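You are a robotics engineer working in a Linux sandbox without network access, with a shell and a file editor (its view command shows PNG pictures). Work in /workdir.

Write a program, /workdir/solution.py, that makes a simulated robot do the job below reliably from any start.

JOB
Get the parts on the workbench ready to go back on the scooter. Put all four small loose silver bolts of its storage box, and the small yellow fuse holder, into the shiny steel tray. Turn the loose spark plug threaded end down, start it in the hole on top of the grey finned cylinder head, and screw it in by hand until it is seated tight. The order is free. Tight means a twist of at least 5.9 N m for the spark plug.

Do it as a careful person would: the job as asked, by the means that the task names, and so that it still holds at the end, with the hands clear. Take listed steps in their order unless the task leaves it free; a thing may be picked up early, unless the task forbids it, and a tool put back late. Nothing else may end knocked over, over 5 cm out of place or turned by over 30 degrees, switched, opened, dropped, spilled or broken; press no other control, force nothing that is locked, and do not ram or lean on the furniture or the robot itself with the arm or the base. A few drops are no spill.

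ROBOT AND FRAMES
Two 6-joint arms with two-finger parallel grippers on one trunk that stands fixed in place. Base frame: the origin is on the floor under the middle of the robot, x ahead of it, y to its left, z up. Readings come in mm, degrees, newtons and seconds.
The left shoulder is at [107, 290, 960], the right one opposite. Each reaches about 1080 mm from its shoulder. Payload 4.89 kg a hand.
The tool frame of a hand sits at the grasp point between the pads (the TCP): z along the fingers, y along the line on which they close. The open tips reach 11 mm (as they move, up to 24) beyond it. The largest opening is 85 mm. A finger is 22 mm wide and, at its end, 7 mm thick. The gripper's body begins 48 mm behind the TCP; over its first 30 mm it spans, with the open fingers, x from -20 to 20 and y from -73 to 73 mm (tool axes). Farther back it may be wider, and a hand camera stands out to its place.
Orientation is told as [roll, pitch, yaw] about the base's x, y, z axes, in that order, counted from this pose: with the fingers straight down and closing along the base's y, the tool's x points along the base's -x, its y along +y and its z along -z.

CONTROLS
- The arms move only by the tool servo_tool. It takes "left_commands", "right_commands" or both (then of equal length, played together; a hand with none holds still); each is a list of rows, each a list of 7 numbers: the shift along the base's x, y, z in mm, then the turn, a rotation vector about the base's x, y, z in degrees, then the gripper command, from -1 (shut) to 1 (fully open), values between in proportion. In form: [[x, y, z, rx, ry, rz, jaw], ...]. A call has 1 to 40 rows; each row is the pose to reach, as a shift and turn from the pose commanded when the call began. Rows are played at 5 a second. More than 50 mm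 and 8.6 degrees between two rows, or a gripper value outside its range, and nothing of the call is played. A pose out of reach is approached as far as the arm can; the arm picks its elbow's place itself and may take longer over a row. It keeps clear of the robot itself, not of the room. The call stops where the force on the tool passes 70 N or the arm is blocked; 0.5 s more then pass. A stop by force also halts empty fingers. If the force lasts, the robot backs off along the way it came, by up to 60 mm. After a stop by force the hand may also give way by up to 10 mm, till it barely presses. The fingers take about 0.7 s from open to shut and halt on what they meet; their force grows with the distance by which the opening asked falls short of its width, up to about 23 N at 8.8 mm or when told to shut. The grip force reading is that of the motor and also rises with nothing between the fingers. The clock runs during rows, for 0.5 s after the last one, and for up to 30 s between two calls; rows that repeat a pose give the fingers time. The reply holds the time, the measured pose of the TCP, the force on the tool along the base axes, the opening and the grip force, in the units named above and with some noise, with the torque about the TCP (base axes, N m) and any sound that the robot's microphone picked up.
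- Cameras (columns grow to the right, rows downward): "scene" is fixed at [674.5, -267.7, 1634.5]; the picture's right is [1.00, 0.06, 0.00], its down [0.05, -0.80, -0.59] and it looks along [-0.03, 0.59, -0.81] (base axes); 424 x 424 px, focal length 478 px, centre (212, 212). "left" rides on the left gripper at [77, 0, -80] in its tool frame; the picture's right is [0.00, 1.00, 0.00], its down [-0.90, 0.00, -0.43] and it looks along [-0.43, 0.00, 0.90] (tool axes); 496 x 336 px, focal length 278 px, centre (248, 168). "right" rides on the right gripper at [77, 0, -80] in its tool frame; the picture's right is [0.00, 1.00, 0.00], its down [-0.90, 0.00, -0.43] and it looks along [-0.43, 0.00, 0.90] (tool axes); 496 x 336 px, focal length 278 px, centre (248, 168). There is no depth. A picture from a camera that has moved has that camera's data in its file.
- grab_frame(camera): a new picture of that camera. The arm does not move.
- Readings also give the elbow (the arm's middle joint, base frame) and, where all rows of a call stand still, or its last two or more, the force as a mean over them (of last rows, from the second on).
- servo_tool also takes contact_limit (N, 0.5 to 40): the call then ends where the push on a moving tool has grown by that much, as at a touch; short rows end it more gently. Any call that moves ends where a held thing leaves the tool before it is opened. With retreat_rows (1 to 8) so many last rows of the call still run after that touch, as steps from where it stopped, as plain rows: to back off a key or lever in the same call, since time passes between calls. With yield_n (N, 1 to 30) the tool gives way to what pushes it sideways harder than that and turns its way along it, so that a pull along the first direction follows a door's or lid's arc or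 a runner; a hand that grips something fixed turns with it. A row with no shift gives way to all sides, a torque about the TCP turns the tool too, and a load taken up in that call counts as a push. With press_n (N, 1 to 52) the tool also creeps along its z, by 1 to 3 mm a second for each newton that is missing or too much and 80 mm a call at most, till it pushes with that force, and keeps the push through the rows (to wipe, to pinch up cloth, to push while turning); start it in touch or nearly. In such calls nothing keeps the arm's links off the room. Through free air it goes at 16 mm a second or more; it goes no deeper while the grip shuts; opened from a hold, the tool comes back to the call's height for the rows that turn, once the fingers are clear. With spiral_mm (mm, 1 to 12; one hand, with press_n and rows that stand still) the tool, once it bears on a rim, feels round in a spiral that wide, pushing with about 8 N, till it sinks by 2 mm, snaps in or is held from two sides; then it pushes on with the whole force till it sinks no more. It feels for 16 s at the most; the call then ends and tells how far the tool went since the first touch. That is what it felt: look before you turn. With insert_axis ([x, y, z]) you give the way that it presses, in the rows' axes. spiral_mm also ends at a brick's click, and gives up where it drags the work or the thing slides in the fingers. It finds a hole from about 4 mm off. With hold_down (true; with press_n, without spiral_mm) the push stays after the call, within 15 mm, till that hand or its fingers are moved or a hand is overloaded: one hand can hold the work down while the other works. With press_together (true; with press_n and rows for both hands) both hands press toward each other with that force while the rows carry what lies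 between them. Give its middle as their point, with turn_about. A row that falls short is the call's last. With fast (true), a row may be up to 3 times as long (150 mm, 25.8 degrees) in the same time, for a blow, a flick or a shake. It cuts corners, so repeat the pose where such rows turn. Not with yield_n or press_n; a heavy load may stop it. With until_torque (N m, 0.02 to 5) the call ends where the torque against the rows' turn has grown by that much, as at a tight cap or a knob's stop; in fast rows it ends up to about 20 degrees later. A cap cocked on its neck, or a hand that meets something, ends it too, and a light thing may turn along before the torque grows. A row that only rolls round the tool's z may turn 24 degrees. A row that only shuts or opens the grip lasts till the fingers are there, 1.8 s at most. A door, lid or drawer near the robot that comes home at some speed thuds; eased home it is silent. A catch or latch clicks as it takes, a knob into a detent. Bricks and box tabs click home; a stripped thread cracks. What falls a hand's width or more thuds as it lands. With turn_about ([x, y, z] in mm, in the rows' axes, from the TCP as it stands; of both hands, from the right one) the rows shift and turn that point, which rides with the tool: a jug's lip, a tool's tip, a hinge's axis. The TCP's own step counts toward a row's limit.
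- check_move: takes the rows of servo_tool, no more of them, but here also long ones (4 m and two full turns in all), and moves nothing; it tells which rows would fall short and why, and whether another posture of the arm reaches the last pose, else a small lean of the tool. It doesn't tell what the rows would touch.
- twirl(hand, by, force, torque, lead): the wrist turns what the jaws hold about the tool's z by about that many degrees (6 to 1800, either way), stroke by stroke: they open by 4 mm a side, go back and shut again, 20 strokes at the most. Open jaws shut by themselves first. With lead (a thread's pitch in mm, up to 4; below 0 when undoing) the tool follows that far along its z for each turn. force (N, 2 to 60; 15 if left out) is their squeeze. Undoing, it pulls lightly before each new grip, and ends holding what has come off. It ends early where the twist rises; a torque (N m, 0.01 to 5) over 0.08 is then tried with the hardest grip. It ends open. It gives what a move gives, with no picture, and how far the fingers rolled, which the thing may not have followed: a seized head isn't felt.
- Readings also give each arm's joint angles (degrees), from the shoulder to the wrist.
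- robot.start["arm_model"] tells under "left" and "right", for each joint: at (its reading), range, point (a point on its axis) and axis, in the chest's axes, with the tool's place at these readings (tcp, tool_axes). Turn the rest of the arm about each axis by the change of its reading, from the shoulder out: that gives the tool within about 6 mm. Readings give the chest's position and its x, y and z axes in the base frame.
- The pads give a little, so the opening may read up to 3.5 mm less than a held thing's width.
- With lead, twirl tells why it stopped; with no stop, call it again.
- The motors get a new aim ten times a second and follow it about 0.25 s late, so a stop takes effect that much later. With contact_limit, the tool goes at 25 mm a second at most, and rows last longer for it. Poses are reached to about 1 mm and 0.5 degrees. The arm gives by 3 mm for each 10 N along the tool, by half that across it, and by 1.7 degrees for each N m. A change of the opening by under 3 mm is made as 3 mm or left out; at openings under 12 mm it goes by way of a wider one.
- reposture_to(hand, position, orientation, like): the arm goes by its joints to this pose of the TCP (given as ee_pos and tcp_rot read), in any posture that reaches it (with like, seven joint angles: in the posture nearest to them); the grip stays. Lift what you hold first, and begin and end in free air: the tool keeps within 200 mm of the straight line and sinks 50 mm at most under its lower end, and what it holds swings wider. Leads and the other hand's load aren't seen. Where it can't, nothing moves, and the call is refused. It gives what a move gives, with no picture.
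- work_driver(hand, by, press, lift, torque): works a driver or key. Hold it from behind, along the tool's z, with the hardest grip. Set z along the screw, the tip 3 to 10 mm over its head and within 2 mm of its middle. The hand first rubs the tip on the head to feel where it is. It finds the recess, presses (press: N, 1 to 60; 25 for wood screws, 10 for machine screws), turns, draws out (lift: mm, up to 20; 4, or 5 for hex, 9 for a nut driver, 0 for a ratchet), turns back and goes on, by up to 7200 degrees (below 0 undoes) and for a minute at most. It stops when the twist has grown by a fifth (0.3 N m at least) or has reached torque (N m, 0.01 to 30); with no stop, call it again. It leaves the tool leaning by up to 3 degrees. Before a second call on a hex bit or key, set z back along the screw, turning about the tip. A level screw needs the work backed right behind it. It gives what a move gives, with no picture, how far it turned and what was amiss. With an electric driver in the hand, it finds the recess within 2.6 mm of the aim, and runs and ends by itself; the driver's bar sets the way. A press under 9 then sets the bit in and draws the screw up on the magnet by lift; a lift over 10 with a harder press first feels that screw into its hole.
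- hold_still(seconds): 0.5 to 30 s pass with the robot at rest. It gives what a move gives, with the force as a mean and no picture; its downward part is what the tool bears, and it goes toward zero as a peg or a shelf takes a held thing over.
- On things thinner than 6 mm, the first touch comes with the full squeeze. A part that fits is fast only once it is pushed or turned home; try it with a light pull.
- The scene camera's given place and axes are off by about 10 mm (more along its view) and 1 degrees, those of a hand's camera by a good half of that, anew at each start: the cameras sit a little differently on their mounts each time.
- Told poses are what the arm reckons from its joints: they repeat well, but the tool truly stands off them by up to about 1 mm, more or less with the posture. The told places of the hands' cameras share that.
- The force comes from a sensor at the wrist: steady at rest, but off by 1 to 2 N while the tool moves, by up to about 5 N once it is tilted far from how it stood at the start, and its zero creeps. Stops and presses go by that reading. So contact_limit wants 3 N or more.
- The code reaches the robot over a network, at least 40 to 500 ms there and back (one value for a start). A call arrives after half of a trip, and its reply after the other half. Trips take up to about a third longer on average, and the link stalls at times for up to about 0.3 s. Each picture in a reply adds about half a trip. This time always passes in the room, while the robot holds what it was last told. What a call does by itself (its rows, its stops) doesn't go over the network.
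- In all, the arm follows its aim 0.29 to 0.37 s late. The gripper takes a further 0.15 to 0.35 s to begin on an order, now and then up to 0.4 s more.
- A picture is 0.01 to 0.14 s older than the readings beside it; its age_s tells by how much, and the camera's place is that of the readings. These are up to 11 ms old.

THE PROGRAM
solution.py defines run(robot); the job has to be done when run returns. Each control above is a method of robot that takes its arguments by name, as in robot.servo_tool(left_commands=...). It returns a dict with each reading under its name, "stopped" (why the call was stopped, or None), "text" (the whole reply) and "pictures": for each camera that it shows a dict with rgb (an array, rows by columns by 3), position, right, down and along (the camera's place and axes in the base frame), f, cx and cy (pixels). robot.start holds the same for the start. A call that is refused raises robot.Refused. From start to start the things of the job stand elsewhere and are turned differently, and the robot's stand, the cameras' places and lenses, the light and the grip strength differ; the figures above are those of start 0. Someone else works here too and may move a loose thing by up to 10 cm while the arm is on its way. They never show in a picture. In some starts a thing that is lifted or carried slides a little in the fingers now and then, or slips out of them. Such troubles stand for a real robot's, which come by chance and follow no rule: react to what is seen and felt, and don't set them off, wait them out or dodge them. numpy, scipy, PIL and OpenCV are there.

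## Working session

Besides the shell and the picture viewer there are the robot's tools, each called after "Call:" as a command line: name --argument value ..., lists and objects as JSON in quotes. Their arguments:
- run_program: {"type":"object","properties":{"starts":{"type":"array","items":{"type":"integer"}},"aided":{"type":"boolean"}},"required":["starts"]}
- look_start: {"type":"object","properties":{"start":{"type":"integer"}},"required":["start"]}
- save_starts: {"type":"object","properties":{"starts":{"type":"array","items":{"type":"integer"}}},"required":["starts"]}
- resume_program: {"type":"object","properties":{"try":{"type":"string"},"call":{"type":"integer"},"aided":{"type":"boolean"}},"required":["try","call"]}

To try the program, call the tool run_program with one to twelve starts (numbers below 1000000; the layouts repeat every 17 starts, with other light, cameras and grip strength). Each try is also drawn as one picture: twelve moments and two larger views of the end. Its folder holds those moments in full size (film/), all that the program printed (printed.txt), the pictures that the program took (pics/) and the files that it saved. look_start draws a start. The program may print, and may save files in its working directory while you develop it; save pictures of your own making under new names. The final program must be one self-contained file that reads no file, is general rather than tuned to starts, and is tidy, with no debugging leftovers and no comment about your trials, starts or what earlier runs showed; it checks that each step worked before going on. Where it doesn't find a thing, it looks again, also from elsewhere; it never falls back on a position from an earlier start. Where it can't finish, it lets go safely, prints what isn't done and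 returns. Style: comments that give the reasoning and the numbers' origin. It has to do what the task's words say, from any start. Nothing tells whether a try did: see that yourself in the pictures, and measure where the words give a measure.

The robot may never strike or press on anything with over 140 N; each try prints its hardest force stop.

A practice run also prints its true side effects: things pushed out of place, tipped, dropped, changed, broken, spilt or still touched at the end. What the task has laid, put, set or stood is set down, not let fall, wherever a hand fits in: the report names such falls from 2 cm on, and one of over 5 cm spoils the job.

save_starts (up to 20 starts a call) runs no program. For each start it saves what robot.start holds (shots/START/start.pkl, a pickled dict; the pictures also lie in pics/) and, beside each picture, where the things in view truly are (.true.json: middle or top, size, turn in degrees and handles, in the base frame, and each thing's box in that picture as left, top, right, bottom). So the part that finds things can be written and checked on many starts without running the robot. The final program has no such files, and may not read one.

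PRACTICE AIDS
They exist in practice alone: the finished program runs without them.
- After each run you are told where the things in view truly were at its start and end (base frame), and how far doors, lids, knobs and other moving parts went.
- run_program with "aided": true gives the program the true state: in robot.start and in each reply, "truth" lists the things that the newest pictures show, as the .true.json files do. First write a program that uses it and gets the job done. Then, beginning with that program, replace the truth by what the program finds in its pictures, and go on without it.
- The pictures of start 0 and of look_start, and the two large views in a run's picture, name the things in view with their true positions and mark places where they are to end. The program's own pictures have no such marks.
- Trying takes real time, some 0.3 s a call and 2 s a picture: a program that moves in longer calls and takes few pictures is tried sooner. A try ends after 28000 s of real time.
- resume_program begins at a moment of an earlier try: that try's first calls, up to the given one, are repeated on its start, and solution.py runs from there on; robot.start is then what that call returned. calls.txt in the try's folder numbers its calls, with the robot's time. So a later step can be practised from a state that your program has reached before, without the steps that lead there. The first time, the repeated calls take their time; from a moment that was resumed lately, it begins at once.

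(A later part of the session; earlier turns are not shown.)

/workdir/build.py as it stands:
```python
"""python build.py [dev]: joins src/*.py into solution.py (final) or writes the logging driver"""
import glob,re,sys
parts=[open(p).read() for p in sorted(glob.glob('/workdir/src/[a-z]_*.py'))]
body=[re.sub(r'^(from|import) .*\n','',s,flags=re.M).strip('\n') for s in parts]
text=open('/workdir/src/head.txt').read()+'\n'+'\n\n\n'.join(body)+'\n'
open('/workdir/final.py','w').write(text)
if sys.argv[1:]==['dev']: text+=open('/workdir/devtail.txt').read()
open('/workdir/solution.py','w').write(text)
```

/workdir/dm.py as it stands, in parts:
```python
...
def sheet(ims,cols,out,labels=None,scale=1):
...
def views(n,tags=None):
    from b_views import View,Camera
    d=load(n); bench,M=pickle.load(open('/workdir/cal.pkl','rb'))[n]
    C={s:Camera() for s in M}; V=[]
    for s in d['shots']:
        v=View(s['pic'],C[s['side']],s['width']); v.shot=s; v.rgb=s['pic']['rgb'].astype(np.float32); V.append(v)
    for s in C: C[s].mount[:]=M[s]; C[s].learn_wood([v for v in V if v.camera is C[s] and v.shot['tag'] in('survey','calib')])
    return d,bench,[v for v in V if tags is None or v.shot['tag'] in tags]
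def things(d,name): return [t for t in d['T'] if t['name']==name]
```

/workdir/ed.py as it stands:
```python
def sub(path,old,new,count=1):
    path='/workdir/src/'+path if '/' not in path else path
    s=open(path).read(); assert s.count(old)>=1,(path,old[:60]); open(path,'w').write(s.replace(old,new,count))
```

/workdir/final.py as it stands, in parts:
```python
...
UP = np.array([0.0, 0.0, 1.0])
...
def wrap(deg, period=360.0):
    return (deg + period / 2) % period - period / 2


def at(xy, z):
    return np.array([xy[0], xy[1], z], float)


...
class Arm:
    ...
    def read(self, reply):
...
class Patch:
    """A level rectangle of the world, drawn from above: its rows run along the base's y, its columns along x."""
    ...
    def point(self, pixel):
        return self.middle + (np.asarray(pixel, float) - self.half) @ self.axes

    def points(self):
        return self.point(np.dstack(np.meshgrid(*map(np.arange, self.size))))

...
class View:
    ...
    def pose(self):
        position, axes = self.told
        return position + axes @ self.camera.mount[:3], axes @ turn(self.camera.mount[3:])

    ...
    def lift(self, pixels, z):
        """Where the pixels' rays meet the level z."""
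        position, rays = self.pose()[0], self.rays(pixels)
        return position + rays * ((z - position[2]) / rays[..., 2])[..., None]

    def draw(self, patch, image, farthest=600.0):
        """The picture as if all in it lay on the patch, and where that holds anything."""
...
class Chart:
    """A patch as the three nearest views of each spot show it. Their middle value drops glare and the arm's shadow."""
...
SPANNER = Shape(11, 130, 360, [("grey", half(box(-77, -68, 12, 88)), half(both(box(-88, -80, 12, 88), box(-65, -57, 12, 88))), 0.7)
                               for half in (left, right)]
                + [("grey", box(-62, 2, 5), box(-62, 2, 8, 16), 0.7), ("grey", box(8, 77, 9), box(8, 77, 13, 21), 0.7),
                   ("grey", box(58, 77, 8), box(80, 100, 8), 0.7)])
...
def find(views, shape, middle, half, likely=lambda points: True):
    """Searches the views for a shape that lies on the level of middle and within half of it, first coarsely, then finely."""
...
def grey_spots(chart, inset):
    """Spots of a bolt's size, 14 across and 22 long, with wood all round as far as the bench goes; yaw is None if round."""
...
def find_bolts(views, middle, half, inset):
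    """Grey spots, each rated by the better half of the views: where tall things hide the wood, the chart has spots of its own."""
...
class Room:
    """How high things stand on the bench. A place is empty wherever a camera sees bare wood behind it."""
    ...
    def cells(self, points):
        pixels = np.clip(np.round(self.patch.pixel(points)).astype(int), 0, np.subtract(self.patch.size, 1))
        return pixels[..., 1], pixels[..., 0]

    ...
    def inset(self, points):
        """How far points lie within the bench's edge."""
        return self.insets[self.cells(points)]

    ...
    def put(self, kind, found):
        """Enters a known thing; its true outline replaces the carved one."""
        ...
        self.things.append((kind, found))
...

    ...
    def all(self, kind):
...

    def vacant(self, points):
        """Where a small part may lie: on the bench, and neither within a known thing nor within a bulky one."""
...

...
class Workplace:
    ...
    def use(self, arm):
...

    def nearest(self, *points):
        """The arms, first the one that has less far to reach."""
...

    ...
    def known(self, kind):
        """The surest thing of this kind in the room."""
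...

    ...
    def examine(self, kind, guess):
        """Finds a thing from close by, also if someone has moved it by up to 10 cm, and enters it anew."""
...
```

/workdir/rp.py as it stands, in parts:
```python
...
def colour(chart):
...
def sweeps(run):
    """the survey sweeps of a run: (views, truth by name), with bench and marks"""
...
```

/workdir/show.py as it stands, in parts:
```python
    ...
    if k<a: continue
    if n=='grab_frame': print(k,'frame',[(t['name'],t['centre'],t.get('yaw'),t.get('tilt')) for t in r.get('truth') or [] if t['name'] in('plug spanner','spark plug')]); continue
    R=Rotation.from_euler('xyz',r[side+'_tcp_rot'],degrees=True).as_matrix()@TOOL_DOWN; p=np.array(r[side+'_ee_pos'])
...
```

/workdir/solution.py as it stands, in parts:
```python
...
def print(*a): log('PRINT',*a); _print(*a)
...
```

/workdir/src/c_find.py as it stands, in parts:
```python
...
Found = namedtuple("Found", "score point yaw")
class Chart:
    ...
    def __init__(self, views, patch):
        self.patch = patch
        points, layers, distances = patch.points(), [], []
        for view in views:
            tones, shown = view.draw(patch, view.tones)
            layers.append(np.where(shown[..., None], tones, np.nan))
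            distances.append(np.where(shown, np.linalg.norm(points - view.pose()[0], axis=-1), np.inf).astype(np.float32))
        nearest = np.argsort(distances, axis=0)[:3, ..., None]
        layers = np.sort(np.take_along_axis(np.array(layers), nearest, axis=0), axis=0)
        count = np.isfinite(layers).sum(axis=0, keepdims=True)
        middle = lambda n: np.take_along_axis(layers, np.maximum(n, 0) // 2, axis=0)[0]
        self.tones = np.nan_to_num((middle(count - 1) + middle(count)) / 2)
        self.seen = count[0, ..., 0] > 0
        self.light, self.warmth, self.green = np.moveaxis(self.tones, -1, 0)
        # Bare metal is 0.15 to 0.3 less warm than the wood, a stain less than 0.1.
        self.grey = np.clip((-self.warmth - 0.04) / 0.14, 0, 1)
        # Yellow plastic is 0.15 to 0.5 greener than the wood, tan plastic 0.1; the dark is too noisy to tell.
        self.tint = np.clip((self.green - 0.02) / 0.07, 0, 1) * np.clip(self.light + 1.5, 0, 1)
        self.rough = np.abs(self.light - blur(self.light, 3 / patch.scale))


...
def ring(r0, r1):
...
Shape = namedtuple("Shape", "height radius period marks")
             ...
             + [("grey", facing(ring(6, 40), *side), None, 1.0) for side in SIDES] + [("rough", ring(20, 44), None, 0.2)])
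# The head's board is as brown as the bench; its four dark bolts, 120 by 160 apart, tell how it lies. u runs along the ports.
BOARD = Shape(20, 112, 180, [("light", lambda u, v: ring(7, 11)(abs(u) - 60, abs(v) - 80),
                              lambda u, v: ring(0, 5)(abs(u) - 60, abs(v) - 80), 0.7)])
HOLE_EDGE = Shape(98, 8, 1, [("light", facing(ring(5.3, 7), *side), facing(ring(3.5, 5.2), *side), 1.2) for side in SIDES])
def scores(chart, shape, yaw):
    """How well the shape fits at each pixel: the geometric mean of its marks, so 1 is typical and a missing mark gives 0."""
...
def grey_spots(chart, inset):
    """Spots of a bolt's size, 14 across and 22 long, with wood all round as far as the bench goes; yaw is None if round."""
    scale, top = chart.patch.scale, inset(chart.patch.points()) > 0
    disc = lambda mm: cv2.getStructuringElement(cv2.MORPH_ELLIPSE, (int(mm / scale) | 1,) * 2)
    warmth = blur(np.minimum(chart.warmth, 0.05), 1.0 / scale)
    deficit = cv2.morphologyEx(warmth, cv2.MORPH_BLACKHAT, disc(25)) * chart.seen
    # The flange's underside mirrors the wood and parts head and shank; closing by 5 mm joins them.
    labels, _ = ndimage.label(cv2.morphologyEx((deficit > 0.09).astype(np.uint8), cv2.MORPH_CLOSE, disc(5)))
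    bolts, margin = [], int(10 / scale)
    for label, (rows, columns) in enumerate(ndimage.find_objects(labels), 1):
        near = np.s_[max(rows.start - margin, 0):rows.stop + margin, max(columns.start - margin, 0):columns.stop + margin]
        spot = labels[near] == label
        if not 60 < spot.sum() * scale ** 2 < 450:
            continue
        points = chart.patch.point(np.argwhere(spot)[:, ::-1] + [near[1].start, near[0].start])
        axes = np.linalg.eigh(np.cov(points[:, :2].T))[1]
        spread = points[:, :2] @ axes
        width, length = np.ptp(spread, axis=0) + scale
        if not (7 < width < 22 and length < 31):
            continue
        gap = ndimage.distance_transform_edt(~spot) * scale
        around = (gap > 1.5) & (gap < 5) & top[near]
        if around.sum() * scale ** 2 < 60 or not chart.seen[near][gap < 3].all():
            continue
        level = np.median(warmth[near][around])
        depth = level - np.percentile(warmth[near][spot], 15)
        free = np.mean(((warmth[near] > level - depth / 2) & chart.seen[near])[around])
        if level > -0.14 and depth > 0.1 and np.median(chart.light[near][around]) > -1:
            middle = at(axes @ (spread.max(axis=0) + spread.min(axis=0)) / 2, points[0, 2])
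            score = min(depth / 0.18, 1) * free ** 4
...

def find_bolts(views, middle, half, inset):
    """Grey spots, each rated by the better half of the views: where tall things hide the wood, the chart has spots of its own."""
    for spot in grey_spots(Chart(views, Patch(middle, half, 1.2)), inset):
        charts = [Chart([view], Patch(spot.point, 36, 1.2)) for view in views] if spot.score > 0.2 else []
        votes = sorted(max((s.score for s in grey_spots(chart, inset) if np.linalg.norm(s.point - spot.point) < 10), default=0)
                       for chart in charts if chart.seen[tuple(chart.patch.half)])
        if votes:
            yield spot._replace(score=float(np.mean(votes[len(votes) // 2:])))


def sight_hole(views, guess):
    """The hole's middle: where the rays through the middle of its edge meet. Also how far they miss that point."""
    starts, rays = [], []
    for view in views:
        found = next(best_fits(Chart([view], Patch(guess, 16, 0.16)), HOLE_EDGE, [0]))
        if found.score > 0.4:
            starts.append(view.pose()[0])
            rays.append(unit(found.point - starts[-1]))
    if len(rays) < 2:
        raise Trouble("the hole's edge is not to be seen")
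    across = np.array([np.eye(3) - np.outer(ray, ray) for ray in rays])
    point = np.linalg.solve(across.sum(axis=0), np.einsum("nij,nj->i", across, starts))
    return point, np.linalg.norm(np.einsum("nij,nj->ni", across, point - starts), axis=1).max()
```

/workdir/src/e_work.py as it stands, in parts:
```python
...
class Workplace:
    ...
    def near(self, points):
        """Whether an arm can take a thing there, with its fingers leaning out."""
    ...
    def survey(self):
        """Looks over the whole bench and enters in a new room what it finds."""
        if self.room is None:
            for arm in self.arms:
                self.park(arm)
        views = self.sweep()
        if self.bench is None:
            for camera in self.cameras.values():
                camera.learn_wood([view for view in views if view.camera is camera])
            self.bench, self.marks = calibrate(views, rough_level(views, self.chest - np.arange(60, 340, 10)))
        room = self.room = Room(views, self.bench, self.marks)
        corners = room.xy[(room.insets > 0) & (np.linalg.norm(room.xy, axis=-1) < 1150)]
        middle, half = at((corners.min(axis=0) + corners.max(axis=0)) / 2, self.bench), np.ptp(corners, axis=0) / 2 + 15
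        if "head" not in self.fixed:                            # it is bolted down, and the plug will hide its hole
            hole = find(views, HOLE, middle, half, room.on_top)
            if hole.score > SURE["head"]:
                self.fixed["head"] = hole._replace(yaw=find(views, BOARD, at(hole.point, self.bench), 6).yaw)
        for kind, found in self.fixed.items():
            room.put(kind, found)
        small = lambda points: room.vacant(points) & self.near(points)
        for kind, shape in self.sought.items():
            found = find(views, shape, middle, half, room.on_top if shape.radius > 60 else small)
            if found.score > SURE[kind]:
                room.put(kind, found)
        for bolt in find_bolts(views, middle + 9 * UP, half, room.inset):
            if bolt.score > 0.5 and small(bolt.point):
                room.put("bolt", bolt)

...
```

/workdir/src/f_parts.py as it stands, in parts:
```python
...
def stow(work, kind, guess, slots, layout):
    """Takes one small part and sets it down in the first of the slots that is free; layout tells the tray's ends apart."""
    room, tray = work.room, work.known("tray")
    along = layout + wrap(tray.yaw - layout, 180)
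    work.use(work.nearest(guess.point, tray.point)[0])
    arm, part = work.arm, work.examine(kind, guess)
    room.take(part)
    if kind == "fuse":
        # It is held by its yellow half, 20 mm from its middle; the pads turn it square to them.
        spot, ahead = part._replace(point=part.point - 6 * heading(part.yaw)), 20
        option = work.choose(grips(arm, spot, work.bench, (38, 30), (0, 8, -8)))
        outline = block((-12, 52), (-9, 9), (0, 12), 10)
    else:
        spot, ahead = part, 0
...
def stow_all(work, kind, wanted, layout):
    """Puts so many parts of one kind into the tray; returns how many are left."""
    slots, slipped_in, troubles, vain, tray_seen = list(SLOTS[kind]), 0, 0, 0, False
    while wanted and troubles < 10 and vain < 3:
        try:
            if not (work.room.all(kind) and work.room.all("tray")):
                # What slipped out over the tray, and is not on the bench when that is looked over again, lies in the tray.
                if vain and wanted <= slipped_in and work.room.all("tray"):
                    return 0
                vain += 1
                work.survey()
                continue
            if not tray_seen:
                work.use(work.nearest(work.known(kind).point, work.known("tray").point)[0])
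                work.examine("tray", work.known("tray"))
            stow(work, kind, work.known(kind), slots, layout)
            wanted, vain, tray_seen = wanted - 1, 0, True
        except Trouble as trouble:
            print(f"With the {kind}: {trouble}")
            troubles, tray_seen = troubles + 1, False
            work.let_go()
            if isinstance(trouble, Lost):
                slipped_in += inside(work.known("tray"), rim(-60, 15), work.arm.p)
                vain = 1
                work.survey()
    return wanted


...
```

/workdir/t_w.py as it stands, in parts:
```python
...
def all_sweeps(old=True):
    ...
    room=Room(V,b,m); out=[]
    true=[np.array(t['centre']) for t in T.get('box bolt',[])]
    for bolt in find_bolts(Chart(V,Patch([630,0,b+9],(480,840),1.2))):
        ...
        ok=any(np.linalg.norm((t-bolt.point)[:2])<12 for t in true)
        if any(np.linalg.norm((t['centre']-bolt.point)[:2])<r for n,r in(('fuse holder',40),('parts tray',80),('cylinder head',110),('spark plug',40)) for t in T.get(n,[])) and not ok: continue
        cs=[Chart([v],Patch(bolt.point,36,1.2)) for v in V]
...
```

View /workdir/runs/034_start13/film.png

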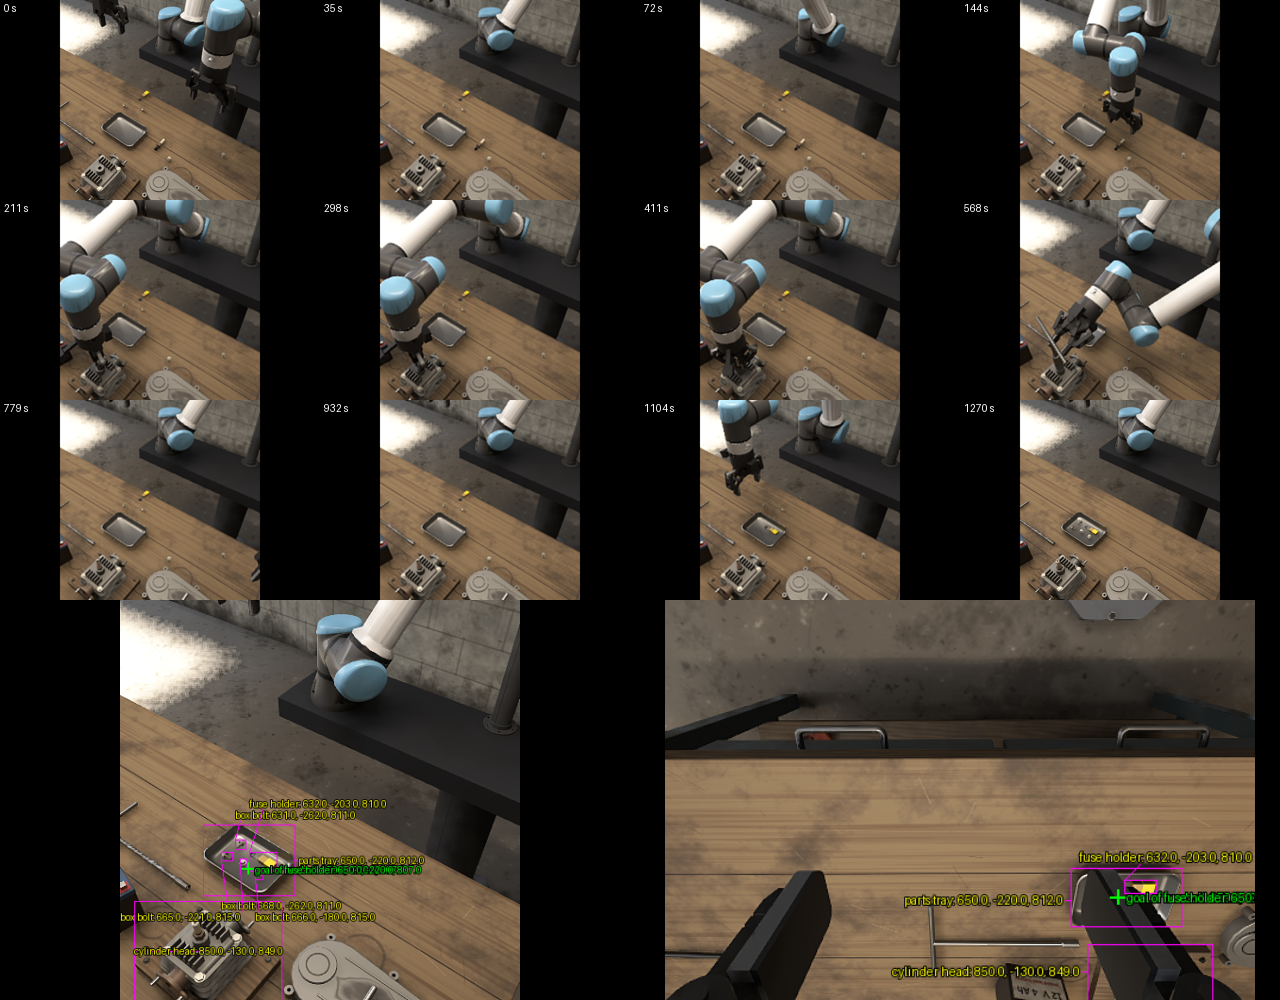

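```bash
cd /workdir; ls runs/034_start13 | head -20; cat > t_u.py <<'E'
from t_w import *
S,b,m=sweeps('034_start13'); V,T=S[1]
print(T.get('plug spanner'))
ims=[colour(Chart(V,Patch([850,150,b+20],220,1.0)))]
for v in sorted(V,key=lambda v:np.linalg.norm(v.lift(v.K[:2,2],b)-[850,200,b]))[:2]: ims.append(v.rgb)
sheet(ims,3,'v/a.png')
print(find(V,SPANNER,np.array([850,150,b]),200))
S,b,m=sweeps('034_start6'); V,T=S[0]; room=Room(V,b,m); p=np.array([230,236,b+9])
print(list(find_bolts(V,p,60,room.inset)),room.bulky[room.cells(p)],room.inset(p),grey_spots(Chart(V,Patch(p,60,1.2)),room.inset))
E
python t_u.py; python show.py 034_start13 310 312;  python show.py 034_start13 267 272
```

```text
calls.txt
film
film.png
log.txt
pics
printed.txt
rec.pkl
solution.py
[{'name': 'plug spanner', 'centre': [822.0, 190.0, 818.0], 'size': [180.0, 22.0, 155.0], 'yaw': -1.0, 'tilt': 85, 'foot_top_z': [782.0, 854.0]}]
Found(score=0.5795784804747903, point=array([827.  , 188.  , 810.61]), yaw=93.2)
[] False 4.5 []
310 574.3 l 21 [-0.6  0.6 62.   0.   0.4 -0.1 -1. ] {'contact_limit': 20} p [ 827.8 -127.4 1060.6] y-4.7 [66.2 -5.6] F [-1.6 -4.3 -4.4] M [0.23, -0.22, 0.6] w 11.5 
311 576.3 l 1 [ 0.   0.  40.9  0.   0.  -0.  -1. ] {} p [ 827.6 -127.3 1101.4] y-4.7 [66.2 -5.6] F [-1.8 -4.5 -4.3] M [0.24, -0.23, 0.62] w 11.5 
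312 580.8 l 19 [-60.2 309.7   0.1  81.5  56.9 -53.   -1. ] {} p [ 767.9  181.1 1102. ] y-87.1 [14.5 28.4] F [-0.2 -1.6 -0.4] M [0.18, -0.05, 0.0] w 0.0 STOP
267 493.0 l 1 [ 0.  18.   0.  -0.1 -0.1  0.1 -1. ] {} p [934.2 149.6 831.4] y-87.9 [14.4 28.1] F [ 0.5 -1.4 -3. ] M [0.12, 0.06, 0.03] w 11.5 Traceback (most recent call last):
  File "/workdir/show.py", line 14, in <module>
    R=Rotation.from_euler('xyz',r[side+'_tcp_rot'],degrees=True).as_matrix()@TOOL_DOWN; p=np.array(r[side+'_ee_pos'])
                                ~^^^^^^^^^^^^^^^^^
KeyError: 'left_tcp_rot'
```

View /workdir/v/a.png

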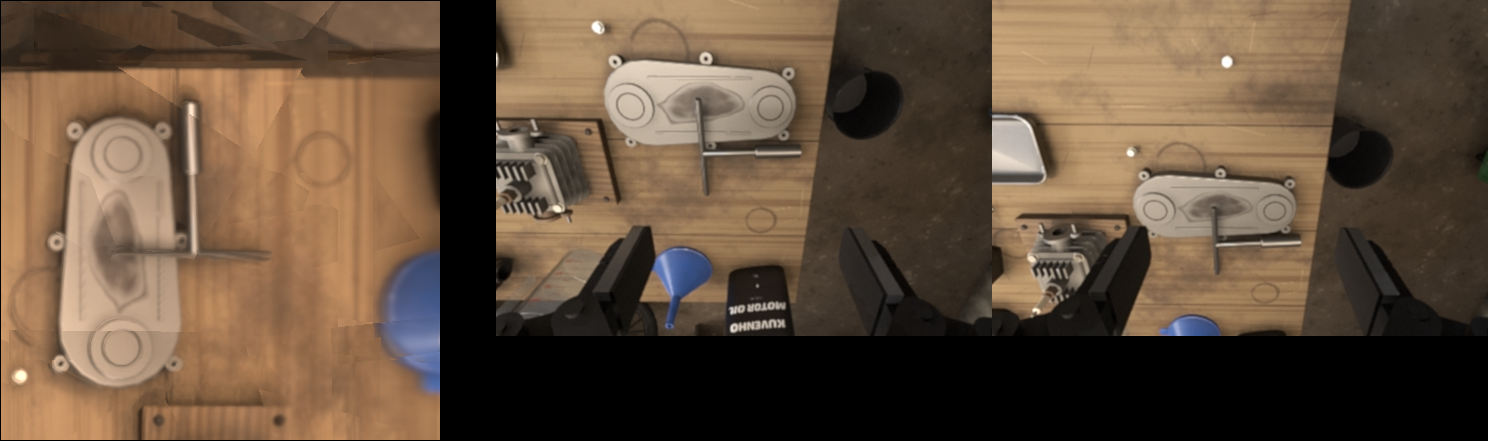

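```bash
cd /workdir; sed -i "s/    if n=='grab_frame': print/    if n=='check_move': print(k,r['text'][:150]); continue\n    if n=='grab_frame': print/" show.py; for d in runs/0[2-3]*; do if [ -f $d/log.txt ]; then n=$(grep -c "left the tool" $d/log.txt); p=$(grep -c " pick .*-> None" $d/log.txt); [ $p -gt 0 ] && echo "$d picks $p slips $n: $(grep '!! Lost' $d/log.txt | awk '!s[$2]++ {print $1,$3,$(NF-3),$(NF-2),$(NF-1),$NF}' | tr '\n' ';')"; fi; done; grep -l "left the tool" runs/0[01]*/* 2>/dev/null | head -20
```

```text
runs/025_start0 picks 5 slips 0: 
runs/026_start13 picks 2 slips 0: 
runs/027_start0 picks 9 slips 0: 
runs/027_start13 picks 10 slips 1: 1092.0 set_down [ 756. -499. 900.];
runs/030_start1 picks 6 slips 0: 
runs/030_start10 picks 10 slips 1: 589.8 fit_socket at [885. 201. 968.];1384.2 set_down [ 592. -181. 867.];
runs/030_start13 picks 4 slips 1: 158.4 start_thread at [591. -72. 925.];
runs/030_start6 picks 7 slips 0: 
runs/034_start13 picks 7 slips 1: 580.8 set_down [ 768. 181. 1102.];
runs/034_start6 picks 7 slips 0: 
```

```bash
cd /workdir; for r in 027_start13 030_start10 030_start13 030_start1; do echo == $r; grep -n "pick \|Lost\|left the tool\|thud" runs/$r/log.txt | cut -c1-150 | sed 's/Opt([^)]*\] yaw[^)]*)//' ; done | grep -v "stow" | head -50; ls runs | tr '\n' ' '
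```

```text
== 027_start13
4: 152.3 #86 pick   (8,13)  -> None [0s]
17: 486.1 #252 pick   (9,15)  -> None [0s]
25: 661.1 #346 pick   (9,15)  -> None [0s]
36: 906.0 #490 pick   (9,15)  -> None [0s]
44:1090.8 #587 pick   (9,15)  -> None [0s]
47:1092.0 #588    stopped: stopped in row 2 (right hand): the held thing left the tool; the comma
48:1092.0 #588 set_down  [ 756.7 -480.9  827.4]  !! Lost it slipped out of the right hand at [ 756. -499.  900.]
52:1110.3 #597 pick   (4,25)  -> None [0s]
58:1152.8 #622 pick   (4,25)  -> None [0s]
64:1192.7 #647 pick   (4,25)  !! Trouble the fingers closed to 0 mm at [ 519. -228.  827.]
68:1209.2 #659 pick   (4,25)  -> None [0s]
74:1250.0 #681 pick   (4,25)  -> None [0s]
83:1335.7 #730 pick   (4,25)  -> None [0s]
== 030_start10
4: 172.0 #87 pick   (9,21)  -> None [0s]
9: 205.9 #107 pick   (8,13)  -> None [0s]
22: 587.9 #280 pick   (9,15)  -> None [0s]
23: 589.8 #281    stopped: stopped in row 4 (left hand): the held thing left the tool; the comman
24: 589.8 #281 fit_socket  Hold([91.8 -0.3 39.6] [83.6 -0.  59.8]) [800.  -79.8 897.9] 148.5 !! Lost it slipped out of the left hand at [885. 201. 968
29: 745.0 #360 pick   (9,15)  -> None [0s]
48:1170.5 #575 pick   (4,25)  -> None [0s]
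57:1256.9 #626 pick   (4,25)  -> None [0s]
63:1297.7 #649 pick   (4,25)  -> None [0s]
72:1338.0 #673 pick   (4,25)  -> None [0s]
78:1380.0 #697 pick   (4,25)  -> None [0s]
79:1384.2 #699 set_down  [ 592.  -181.1  830.6]  6 !! Lost it slipped out of the right hand at [ 592. -181.  867.]
82:1389.5 #701     heard: thud
85:1528.9 #772 pick   (4,25)  -> None [0s]
== 030_start13
4: 156.8 #86 pick   (8,13)  -> None [0s]
5: 158.4 #87    stopped: stopped in row 3 (right hand): the held thing left the tool; the comma
6: 158.4 #87 start_thread  [ 849.1 -129.6  898.2] Hold([70.6 -0.9 70.8] [29.5 -0.  53. ]) !! Lost it slipped out of the right hand at [591. -72. 925.]
24: 587.9 #329 pick   (8,13)  -> None [0s]
37: 932.0 #499 pick   (9,15)  -> None [0s]
60:1421.0 #778 pick   (4,25)  -> None [0s]
== 030_start1
4: 168.1 #88 pick   (8,13)  -> None [0s]
17: 523.9 #258 pick   (9,15)  -> None [0s]
40:1038.8 #534 pick   (4,25)  -> None [0s]
46:1079.0 #557 pick   (4,25)  -> None [0s]
52:1111.9 #580 pick   (4,25)  -> None [0s]
58:1147.3 #604 pick   (4,25)  -> None [0s]
002_start1 003_start1 004_start1 005_start1 006_start1 007_start1 008_start1 009_start1 010_start1 011_start1 012_start1 013_start1 014_start1 015_start0 015_start13 015_start6 016_start18 016_start19 016_start20 016_start21 016_start22 016_start24 016_start25 016_start26 016_start27 016_start28 016_start29 016_start31 017_start12 017_start16 017_start32 017_start33 017_start34 017_start9 018_start1 018_start2 019_start1 019_start2 020_start1 020_start10 020_start11 020_start3 020_start4 020_start5 020_start7 020_start8 021_start1 022_start10 022_start3 022_start4 022_start5 022_start7 022_start8 023_start0 024_start0 025_start0 026_start0 026_start13 027_start0 027_start13 028_start0 029_start0 030_start1 030_start10 030_start13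 030_start6 031_start6 032_start6 033_start1 033_start8 034_start13 034_start6 
```

```bash
cd /workdir; cat > t_u.py <<'E'
from t_w import *
import c_find
ims=[]
corner=lambda r0,r1:(lambda u,v: ring(r0,r1)(abs(u)-60,abs(v)-80))
one=lambda reg,su,sv:(lambda u,v: reg(u,v)&(u*su>0)&(v*sv>0))
A=Shape(20,112,180,[("grey",corner(0,5),corner(7,11),0.7)])
def data():
    for n in ALL:
        d,b,V=views(n,('survey','calib')); yield n,V,b,things(d,'cylinder head')[0]
    for name,V,T,b,m in all_sweeps():
        if name[-1] in'01' and 'cylinder head' in T: yield name,V,b,T['cylinder head'][0]
out=[]
for n,V,b,h in data():
    p=at(h['centre'],b); c=Chart(V,Patch(p+20*UP,118,1.5)); al=np.linalg.norm(c.patch.points()-c.patch.middle,axis=-1)<6
    r=[]
    for sh in BOARD,A:
        s=np.array([(scores(c,sh,y)*al).max() for y in np.arange(0,180,2)]); e=np.abs(wrap(np.arange(0,180,2)-h['yaw']-90,180))
        r.append('%.2f/%.2f'%(s[e<4].max(),s[e>8].max()))
    out.append(f"{n}:{' '.join(r)}")
    if n in('034_start6.0',0): ims.append(colour(c))
print(' | '.join(out))
S,b,m=sweeps('034_start6'); V,T=S[0]; p=np.array([230,236,b+9]); c=Chart(V,Patch(p,45,0.6)); ims.append(colour(c)); ims.append((0.3+c.warmth)[::-1]*600)
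sheet(ims,4,'v/a.png',scale=2)
E
python t_u.py
```

```text
0:0.67/0.59 0.36/0.67 | 6:0.56/0.34 1.00/0.58 | 13:0.82/0.42 0.36/0.35 | 18:0.91/0.50 0.73/0.53 | 19:0.62/0.39 0.82/0.47 | 20:0.82/0.47 0.90/0.65 | 21:0.58/0.39 0.68/0.46 | 22:0.57/0.36 0.93/0.54 | 24:0.59/0.37 1.12/0.70 | 25:0.71/0.40 1.01/0.65 | 26:0.52/0.33 1.08/0.67 | 27:0.92/0.49 0.73/0.46 | 28:0.45/0.28 1.09/0.64 | 29:0.94/0.56 0.73/0.43 | 31:0.80/0.48 0.93/0.60 | 32:0.72/0.41 0.86/0.63 | 33:0.53/0.28 1.07/0.64 | 34:0.70/0.47 0.28/0.28 | 9:0.71/0.48 0.94/0.53 | 16:0.64/0.36 1.06/0.63 | 12:0.68/0.52 0.58/0.46 | 030_start1.0:0.44/0.26 1.08/0.63 | 030_start1.1:0.56/0.35 1.07/0.63 | 030_start10.0:0.65/0.36 0.84/0.46 | 030_start10.1:0.72/0.37 0.78/0.42 | 030_start13.0:0.66/0.38 0.70/0.34 | 030_start13.1:0.75/0.49 0.58/0.32 | 030_start6.0:0.26/0.21 1.10/0.66 | 030_start6.1:0.42/0.29 1.06/0.62 | 032_start6.0:0.26/0.23 1.12/0.67 | 033_start1.0:0.46/0.27 1.07/0.62 | 033_start8.0:0.45/0.23 0.98/0.57 | 034_start13.0:0.68/0.38 0.69/0.32 | 034_start13.1:0.73/0.46 0.57/0.27 | 034_start6.0:0.24/0.24 1.10/0.66
```

View /workdir/v/a.png

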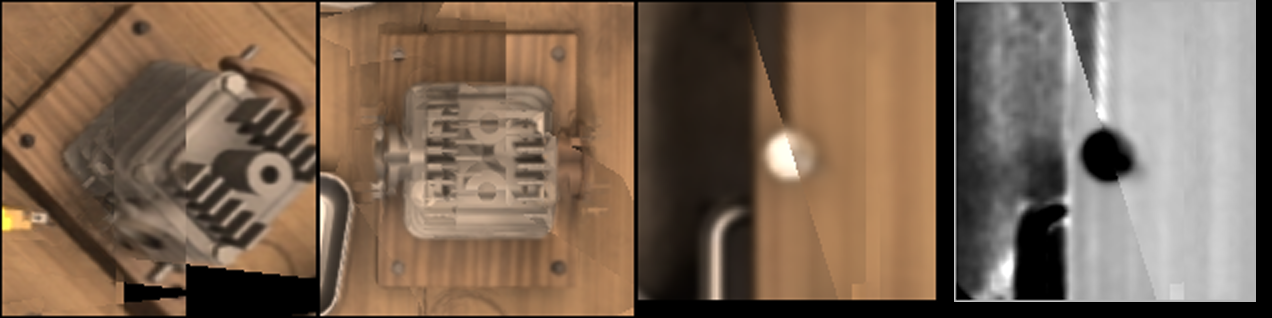

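```bash
cd /workdir; python - <<'E'
from ed import sub
s=open('src/c_find.py').read()
a=s.index('def find_bolts'); b=s.index('def sight_hole')
s=s[:a]+'''def find_bolts(views, level, inset):
    """Grey spots, each rated by the better half of the views that show its place: a part of a tall thing wanders."""
    sightings = [(view, grey_spots(Chart([view], Patch(view.lift(view.K[:2, 2], level), 420, 1.2)), inset)) for view in views]
    spots = [(np.linalg.norm(spot.point - view.pose()[0]), spot) for view, found in sightings for spot in found if spot.score > 0.5]
    bolts = []
    for _, spot in sorted(spots, key=lambda s: s[0]):
        same = lambda others: [other.score for other in others if np.linalg.norm(other.point - spot.point) < 13]
        if not same(bolts):
            votes = sorted(max(same(found), default=0) for view, found in sightings
                           if view.draw(Patch(spot.point, 12, 12), view.tones)[1].any())
            # One view alone is less sure than several.
            bolts.append(spot._replace(score=sum(votes[len(votes) // 2:]) / ((len(votes) + 1) // 2 + 0.2)))
    return bolts


'''+s[b:]
open('src/c_find.py','w').write(s)
sub('c_find.py','''        self.rough =''','''        self.dull = 0.7 * self.grey - self.light               # steel is darker than the wood or, if it mirrors a lamp, grey
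        self.rough =''')
sub('c_find.py','''BOARD = Shape(20, 112, 180, [("light", lambda u, v: ring(7, 11)(abs(u) - 60, abs(v) - 80),
                              lambda u, v: ring(0, 5)(abs(u) - 60, abs(v) - 80), 0.7)])''','''BOARD = Shape(20, 112, 180, [("dull", lambda u, v: ring(0, 5)(abs(u) - 60, abs(v) - 80),
                              lambda u, v: ring(7, 11)(abs(u) - 60, abs(v) - 80), 0.9)])''')
sub('c_find.py','its four dark bolts,','its four bolts,')
sub('e_work.py','find_bolts(views, middle + 9 * UP, half, room.inset)','find_bolts(views, self.bench + 9, room.inset)')
sub('c_find.py','''    scale, top = chart.patch.scale, inset(chart.patch.points()) > 0
''','''    scale = chart.patch.scale
''')
sub('c_find.py','''        points = chart.patch.point(np.argwhere(spot)[:, ::-1] + [near[1].start, near[0].start])
''','''        places = chart.patch.point(np.dstack(np.indices(spot.shape)[::-1]) + [near[1].start, near[0].start])
        points = places[spot]
''')
sub('c_find.py','& top[near]','& (inset(places) > 0)')
E
cat > t_u.py <<'E'
from t_w import *
import time
def data():
    for n in ALL:
        d,b,V=views(n,('survey','calib')); yield n,V,b,things(d,'cylinder head')[0],None,None
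    for name,V,T,b,m in all_sweeps():
        if name[-1] in'014' and 'cylinder head' in T: yield name,V,b,T['cylinder head'][0],T,m
out=[]
for n,V,b,h,T,m in data():
    p=at(h['centre'],b); c=Chart(V,Patch(p+20*UP,118,1.5)); al=np.linalg.norm(c.patch.points()-c.patch.middle,axis=-1)<6
    s=np.array([(scores(c,BOARD,y)*al).max() for y in np.arange(0,180,2)]); e=np.abs(wrap(np.arange(0,180,2)-h['yaw']-90,180))
    r='%.2f/%.2f'%(s[e<4].max(),s[e>8].max())
    if T is None: print(n,r,end=' | '); continue
    room=Room(V,b,m); room.put('head',Found(1,p,h['yaw']+90)); true=[np.array(t['centre']) for t in T.get('box bolt',[])]; out=[]; t=time.time()
    for bolt in find_bolts(V,b+9,room.inset):
        ok=any(np.linalg.norm((t-bolt.point)[:2])<12 for t in true)
        if any(np.linalg.norm((t['centre']-bolt.point)[:2])<r for n,r in(('fuse holder',40),('parts tray',80),('spark plug',40)) for t in T.get(n,[])) and not ok: continue
        B='' if room.vacant(bolt.point) else 'B'
        if not ok and (bolt.score<0.5 or B or min(np.linalg.norm(bolt.point[:2]-[60,y]) for y in(420,-420))>1030): continue
        out.append(f'T{bolt.score:.2f}{B}' if ok else f"F{tuple(int(x) for x in bolt.point[:2])}{bolt.score:.2f}")
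    print('\n',n,r,'%.0fs'%(time.time()-t),' '.join(out),end='',flush=True)
E
python t_u.py
```

```text
0 0.66/0.48 | 6 0.93/0.52 | 13 0.81/0.46 | 18 1.03/0.65 | 19 0.89/0.53 | 20 1.06/0.63 | 21 0.80/0.46 | 22 0.91/0.51 | 24 1.04/0.65 | 25 1.04/0.62 | 26 0.97/0.61 | 27 1.03/0.57 | 28 0.92/0.52 | 29 1.05/0.59 | 31 1.06/0.60 | 32 0.97/0.62 | 33 0.96/0.55 | 34 0.61/0.35 | 9 1.01/0.63 | 16 1.03/0.59 | 12 0.79/0.54 | 
 030_start1.0 0.92/0.53 3s T0.94 T0.94 T0.91 T0.94
 030_start1.1 0.99/0.57 4s T0.94 T0.94 T0.91 T0.94
 030_start1.4 0.93/0.52 3s T0.91 T0.94 T0.94 T0.91
 030_start10.0 0.92/0.51 4s T0.94 T0.91 T0.94 T0.94 F(900, -42)0.66 F(899, -78)0.90
 030_start10.1 0.93/0.51 3s T0.94 T0.94 T0.95 T0.94 F(904, -82)0.72
 030_start10.4 0.98/0.58 4s T0.95 T0.91 T0.94 T0.95 F(905, -76)0.91
 030_start13.0 0.86/0.46 3s T0.94 T0.94 T0.95 T0.91 F(950, -125)0.62
 030_start13.1 0.86/0.46 3s T0.91 T0.96 T0.94 T0.94
 030_start13.4 0.85/0.51 3s T0.94 T0.95 T0.91 T0.95 F(955, -123)0.63
 030_start6.0 0.84/0.43 3s T0.94 T0.91 T0.94 F(791, -834)0.58
 030_start6.1 0.91/0.48 4s T0.94 T0.94 T0.94
 030_start6.4 0.86/0.47 3s T0.94 T0.94 T0.95
 032_start6.0 0.85/0.44 3s T0.83 T0.95 T0.94 T0.95
 033_start1.0 0.92/0.53 3s T0.95 T0.95 T0.91 T0.95
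 033_start8.0 0.88/0.48 3s T0.94 T0.94 T0.94 T0.91
 034_start13.0 0.87/0.45 3s T0.94 T0.95 T0.96 T0.94 F(951, -124)0.62
 034_start13.1 0.85/0.44 4s T0.94 T0.96 T0.94 T0.95
 034_start13.4 0.81/0.42 5s T0.96 T0.95 T0.95 T0.94 F(959, -115)0.63
 034_start6.0 0.83/0.44 3s T0.95 T0.94 F(741, 186)0.58 T0.95
```

```bash
cd /workdir; python - <<'E'
from ed import sub
sub('c_find.py','''    scale = chart.patch.scale
    disc''','''    scale, places = chart.patch.scale, chart.patch.points()
    disc''')
sub('c_find.py','''    deficit = cv2.morphologyEx(warmth, cv2.MORPH_BLACKHAT, disc(25)) * chart.seen
''','''    insets = inset(places)
    deficit = cv2.morphologyEx(warmth, cv2.MORPH_BLACKHAT, disc(25)) * (chart.seen & (insets > -5))
''')
sub('c_find.py','''        places = chart.patch.point(np.dstack(np.indices(spot.shape)[::-1]) + [near[1].start, near[0].start])
        points = places[spot]
''','''        points = places[near][spot]
''')
sub('c_find.py','& (inset(places) > 0)','& (insets[near] > 0)')
E
sed -i 's/    for n in ALL:/    for n in []:/' t_u.py; python t_u.py | cut -c1-150 | grep "start6\|start1\.\|start8"
```

```text
 030_start1.0 0.92/0.53 5s T0.94 T0.94 T0.91 T0.94
 030_start1.1 0.99/0.57 4s T0.94 T0.94 T0.91 T0.94
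 030_start1.4 0.93/0.52 6s T0.91 T0.94 T0.94 T0.91 F(929, -808)0.83
 030_start6.0 0.84/0.43 5s T0.94 T0.91 T0.94 F(888, -714)0.83 F(788, -831)0.64
 030_start6.1 0.91/0.48 5s T0.94 T0.94 T0.94 T0.91 F(952, -608)0.83
 030_start6.4 0.86/0.47 5s T0.94 T0.94 T0.95 T0.91
 032_start6.0 0.85/0.44 5s T0.83 T0.95 T0.94 T0.95 F(887, -716)0.83
 033_start1.0 0.92/0.53 4s T0.95 T0.95 T0.91 T0.95
 033_start8.0 0.88/0.48 5s T0.94 T0.94 T0.94 T0.91
 034_start6.0 0.83/0.44 4s T0.83 T0.95 T0.94 F(741, 186)0.58 T0.95 F(888, -714)0.83
```

```bash
cd /workdir; python - <<'E'
from ed import sub
sub('f_parts.py','''            if not tray_seen:
                work.use(work.nearest(work.known(kind).point, work.known("tray").point)[0])
                work.examine("tray", work.known("tray"))
            stow(work, kind, work.known(kind), slots, layout)
''','''            # The surest first; far from the tray, a spot is more likely to be the tip of some tool.
            tray = work.known("tray")
            part = max(work.room.all(kind), key=lambda part: part.score - np.linalg.norm(part.point - tray.point) / 3000)
            work.use(work.nearest(part.point, tray.point)[0])
            if not tray_seen:
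                work.examine("tray", tray)
            stow(work, kind, part, slots, layout)
''')
sub('f_parts.py','''    work.use(work.nearest(guess.point, tray.point)[0])
''','')
E
python build.py dev; python -c "import solution"
cat > sm.sh <<'E'
#!/bin/bash
# one-line summaries of runs
for d in /workdir/runs/$1*; do echo "== $(basename $d) $(tail -1 $d/log.txt | cut -c1-20)"; grep -a "PRINT\|Error\|heard" $d/log.txt | cut -c1-170 | head -${2:-12}; done
E
chmod +x sm.sh
```

```text
(no output)
```

Call:
run_program --starts '[1,2,3,4,5,7]' --aided true

```text
start 1: the program ran to its end; ended at 878 s after 504 calls; force stops 0; side effects: none; picture: runs/035_start1/film.png
truly, at the start (base frame, mm): box bolt middle [450.0, -107.0, 807.0], turned -93.0 degrees; parts tray middle [550.0, -20.0, 812.0], turned -90.0 degrees; box bolt middle [420.0, -27.0, 807.0], turned -96.0 degrees; box bolt middle [331.0, 251.0, 811.0], turned 37.0 degrees; box bolt middle [356.0, 1.0, 811.0], turned -106.0 degrees; fuse holder middle [517.0, 269.0, 806.0], turned 89.0 degrees; cylinder head middle [750.0, 70.0, 849.0], turned -90.0 degrees; drive case cover middle [650.0, 319.0, 813.0], turned -90.0 degrees; spark plug middle [516.0, 130.0, 808.0], turned -90.0 degrees; plug spanner middle [840.0, 357.0, 811.0], turned 0.0 degrees; scooter battery middle [770.0, -150.0, 850.0], turned -15.0 degrees; 8 mm T-wrench middle [665.0, -202.0, 806.0], turned 0.0 degrees
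truly, at the end (base frame, mm): box bolt middle [568.0, 21.0, 810.0], turned -137.0 degrees; parts tray middle [550.0, -20.0, 812.0], turned -90.0 degrees; box bolt middle [534.0, -61.0, 811.0], turned -180.0 degrees; box bolt middle [565.0, -21.0, 815.0], turned 72.0 degrees; box bolt middle [567.0, -65.0, 815.0], turned -69.0 degrees; fuse holder middle [532.0, 2.0, 810.0], turned 90.0 degrees; cylinder head middle [750.0, 70.0, 849.0], turned -90.0 degrees
truly, parts that move: left bench drawer slides from 0 (shut) to 340 (open) mm: 0 at the start, 0 to 0 on the way, 0 at the end
The plug is tight with 7.7 N m.
With the bolt: the fingers closed to 0 mm at [ 451. -108.  825.]
The job is done.

start 2: the program ran to its end; ended at 791 s after 467 calls; force stops 0; side effects: none; picture: runs/035_start2/film.png
truly, at the start (base frame, mm): box bolt middle [450.0, -207.0, 807.0], turned -93.0 degrees; parts tray middle [550.0, -120.0, 812.0], turned -90.0 degrees; box bolt middle [420.0, -127.0, 807.0], turned -96.0 degrees; box bolt middle [532.0, 63.0, 811.0], turned -63.0 degrees; box bolt middle [523.0, 240.0, 811.0], turned -27.0 degrees; fuse holder middle [362.0, 91.0, 806.0], turned -15.0 degrees; cylinder head middle [750.0, -30.0, 849.0], turned -90.0 degrees; drive case cover middle [650.0, 219.0, 813.0], turned -90.0 degrees; 8 mm T-wrench middle [665.0, -302.0, 806.0], turned 0.0 degrees; scooter battery middle [770.0, -250.0, 850.0], turned -15.0 degrees; spark plug middle [516.0, 30.0, 808.0], turned -90.0 degrees; plug spanner middle [840.0, 257.0, 811.0], turned 0.0 degrees
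truly, at the end (base frame, mm): box bolt middle [569.0, -161.0, 811.0], turned -90.0 degrees; parts tray middle [550.0, -120.0, 812.0], turned -90.0 degrees; box bolt middle [531.0, -164.0, 811.0], turned 91.0 degrees; box bolt middle [565.0, -78.0, 815.0], turned -107.0 degrees; box bolt middle [564.0, -121.0, 815.0], turned -4.0 degrees; fuse holder middle [532.0, -102.0, 810.0], turned -91.0 degrees; cylinder head middle [750.0, -30.0, 849.0], turned -90.0 degrees
truly, parts that move: left bench drawer slides from 0 (shut) to 340 (open) mm: 0 at the start, 0 to 0 on the way, 0 at the end
The plug is tight with 7.2 N m.
The job is done.

start 3: the program ran to its end; ended at 887 s after 492 calls; force stops 0; side effects: none; picture: runs/035_start3/film.png
truly, at the start (base frame, mm): box bolt middle [500.0, -257.0, 807.0], turned -93.0 degrees; parts tray middle [600.0, -170.0, 812.0], turned -90.0 degrees; box bolt middle [470.0, -177.0, 807.0], turned -96.0 degrees; box bolt middle [702.0, -153.0, 811.0], turned -160.0 degrees; box bolt middle [532.0, 227.0, 811.0], turned -22.0 degrees; fuse holder middle [454.0, -57.0, 806.0], turned -23.0 degrees; cylinder head middle [800.0, -80.0, 849.0], turned -90.0 degrees; drive case cover middle [700.0, 169.0, 813.0], turned -90.0 degrees; spark plug middle [566.0, -20.0, 808.0], turned -90.0 degrees; 8 mm T-wrench middle [715.0, -352.0, 806.0], turned 0.0 degrees; scooter battery middle [820.0, -300.0, 850.0], turned -15.0 degrees
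truly, at the end (base frame, mm): box bolt middle [616.0, -128.0, 811.0], turned 1.0 degrees; parts tray middle [600.0, -170.0, 812.0], turned -90.0 degrees; box bolt middle [616.0, -212.0, 811.0], turned 0.0 degrees; box bolt middle [580.0, -214.0, 815.0], turned -172.0 degrees; box bolt middle [616.0, -172.0, 815.0], turned -76.0 degrees; fuse holder middle [582.0, -154.0, 810.0], turned -89.0 degrees; cylinder head middle [800.0, -80.0, 849.0], turned -90.0 degrees
truly, parts that move: left bench drawer slides from 0 (shut) to 340 (open) mm: 0 at the start, 0 to 0 on the way, 0 at the end
The plug is tight with 7.5 N m.
With the fuse: the fingers closed to 0 mm at [432. -48. 826.]
The job is done.

start 4: the program ran to its end; ended at 1473 s after 910 calls; force stops 0; side effects: none; picture: runs/035_start4/film.png
truly, at the start (base frame, mm): box bolt middle [450.0, -207.0, 807.0], turned -93.0 degrees; parts tray middle [577.0, -92.0, 812.0], turned -177.0 degrees; box bolt middle [420.0, -127.0, 807.0], turned -96.0 degrees; box bolt middle [512.0, 128.0, 811.0], turned 52.0 degrees; box bolt middle [555.0, 221.0, 811.0], turned 156.0 degrees; fuse holder middle [365.0, -166.0, 806.0], turned -82.0 degrees; cylinder head middle [750.0, -30.0, 849.0], turned -90.0 degrees; scooter battery middle [770.0, -250.0, 850.0], turned -15.0 degrees; 8 mm T-wrench middle [665.0, -302.0, 806.0], turned 0.0 degrees; drive case cover middle [650.0, 219.0, 813.0], turned -90.0 degrees; spark plug middle [516.0, 30.0, 808.0], turned -90.0 degrees; air box lid middle [980.0, -320.0, 871.0], turned -90.0 degrees; plug spanner middle [840.0, 257.0, 811.0], turned 0.0 degrees
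truly, at the end (base frame, mm): box bolt middle [538.0, -115.0, 811.0], turned -174.0 degrees; parts tray middle [577.0, -92.0, 812.0], turned -177.0 degrees; box bolt middle [531.0, -78.0, 811.0], turned 5.0 degrees; box bolt middle [619.0, -105.0, 815.0], turned -85.0 degrees; box bolt middle [577.0, -107.0, 815.0], turned 75.0 degrees; fuse holder middle [596.0, -75.0, 810.0], turned 4.0 degrees; cylinder head middle [750.0, -30.0, 849.0], turned -90.0 degrees
truly, parts that move: left bench drawer slides from 0 (shut) to 340 (open) mm: 0 at the start, 0 to 0 on the way, 0 at the end
The plug is tight with 7.2 N m.
The job is done.

start 5: the program ran to its end; ended at 2124 s after 1352 calls; force stops 0; side effects: screwdriver was pushed out of place; picture: runs/035_start5/film.png
truly, at the start (base frame, mm): box bolt middle [400.0, -57.0, 807.0], turned -93.0 degrees; parts tray middle [411.0, -168.0, 812.0], turned 25.0 degrees; box bolt middle [308.0, 92.0, 811.0], turned 159.0 degrees; box bolt middle [409.0, 20.0, 811.0], turned -148.0 degrees; fuse holder middle [370.0, 161.0, 806.0], turned -171.0 degrees; cylinder head middle [700.0, 120.0, 849.0], turned -90.0 degrees; 8 mm T-wrench middle [615.0, -152.0, 806.0], turned 0.0 degrees; scooter battery middle [720.0, -100.0, 850.0], turned -15.0 degrees; drive case cover middle [600.0, 369.0, 813.0], turned -90.0 degrees; spark plug middle [466.0, 180.0, 808.0], turned -90.0 degrees; plug spanner middle [790.0, 407.0, 811.0], turned 0.0 degrees; air box lid middle [930.0, -170.0, 871.0], turned -90.0 degrees
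truly, at the end (base frame, mm): box bolt middle [400.0, -57.0, 807.0], turned -93.0 degrees; parts tray middle [411.0, -168.0, 812.0], turned 25.0 degrees; box bolt middle [364.0, -170.0, 811.0], turned 26.0 degrees; box bolt middle [457.0, -169.0, 815.0], turned -144.0 degrees; box bolt middle [378.0, -199.0, 815.0], turned 92.0 degrees; fuse holder middle [420.0, -143.0, 810.0], turned -156.0 degrees; cylinder head middle [700.0, 120.0, 849.0], turned -90.0 degrees; drive case cover middle [600.0, 369.0, 813.0], turned -90.0 degrees
truly, parts that move: left bench drawer slides from 0 (shut) to 340 (open) mm: 0 at the start, 0 to 0 on the way, 0 at the end
Trouble: the plug turns but does not come to its seat
Trouble: it slipped out of the left hand at [785. 402. 988.]
The plug is tight with 7.4 N m.
The job is done.

start 7: the program ran to its end; ended at 1351 s after 667 calls; force stops 0; side effects: none; picture: runs/035_start7/film.png
truly, at the start (base frame, mm): box bolt middle [400.0, -157.0, 807.0], turned -93.0 degrees; parts tray middle [500.0, -70.0, 812.0], turned -90.0 degrees; box bolt middle [370.0, -77.0, 807.0], turned -96.0 degrees; box bolt middle [454.0, -184.0, 811.0], turned -119.0 degrees; box bolt middle [478.0, 31.0, 811.0], turned 112.0 degrees; fuse holder middle [330.0, 172.0, 806.0], turned 99.0 degrees; cylinder head middle [700.0, 20.0, 849.0], turned -90.0 degrees; 8 mm T-wrench middle [615.0, -252.0, 806.0], turned 0.0 degrees; scooter battery middle [720.0, -200.0, 850.0], turned -15.0 degrees; drive case cover middle [600.0, 269.0, 813.0], turned -90.0 degrees; spark plug middle [466.0, 80.0, 808.0], turned -90.0 degrees; air box lid middle [930.0, -270.0, 871.0], turned -90.0 degrees; air filter box middle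 [930.0, -250.0, 825.0], turned -90.0 degrees; plug spanner middle [790.0, 307.0, 811.0], turned 0.0 degrees
truly, at the end (base frame, mm): box bolt middle [519.0, -30.0, 811.0], turned 92.0 degrees; parts tray middle [500.0, -70.0, 812.0], turned -90.0 degrees; box bolt middle [517.0, -112.0, 811.0], turned -89.0 degrees; box bolt middle [485.0, -113.0, 815.0], turned 16.0 degrees; box bolt middle [521.0, -72.0, 815.0], turned -160.0 degrees; fuse holder middle [482.0, -47.0, 810.0], turned 90.0 degrees; cylinder head middle [700.0, 20.0, 849.0], turned -90.0 degrees
truly, parts that move: left bench drawer slides from 0 (shut) to 340 (open) mm: 0 at the start, 0 to 0 on the way, 0 at the end
Trouble: it slipped out of the left hand at [442.  80. 925.]
Trouble: the socket does not go over the plug
The plug is tight with 7.3 N m.
The job is done.
```

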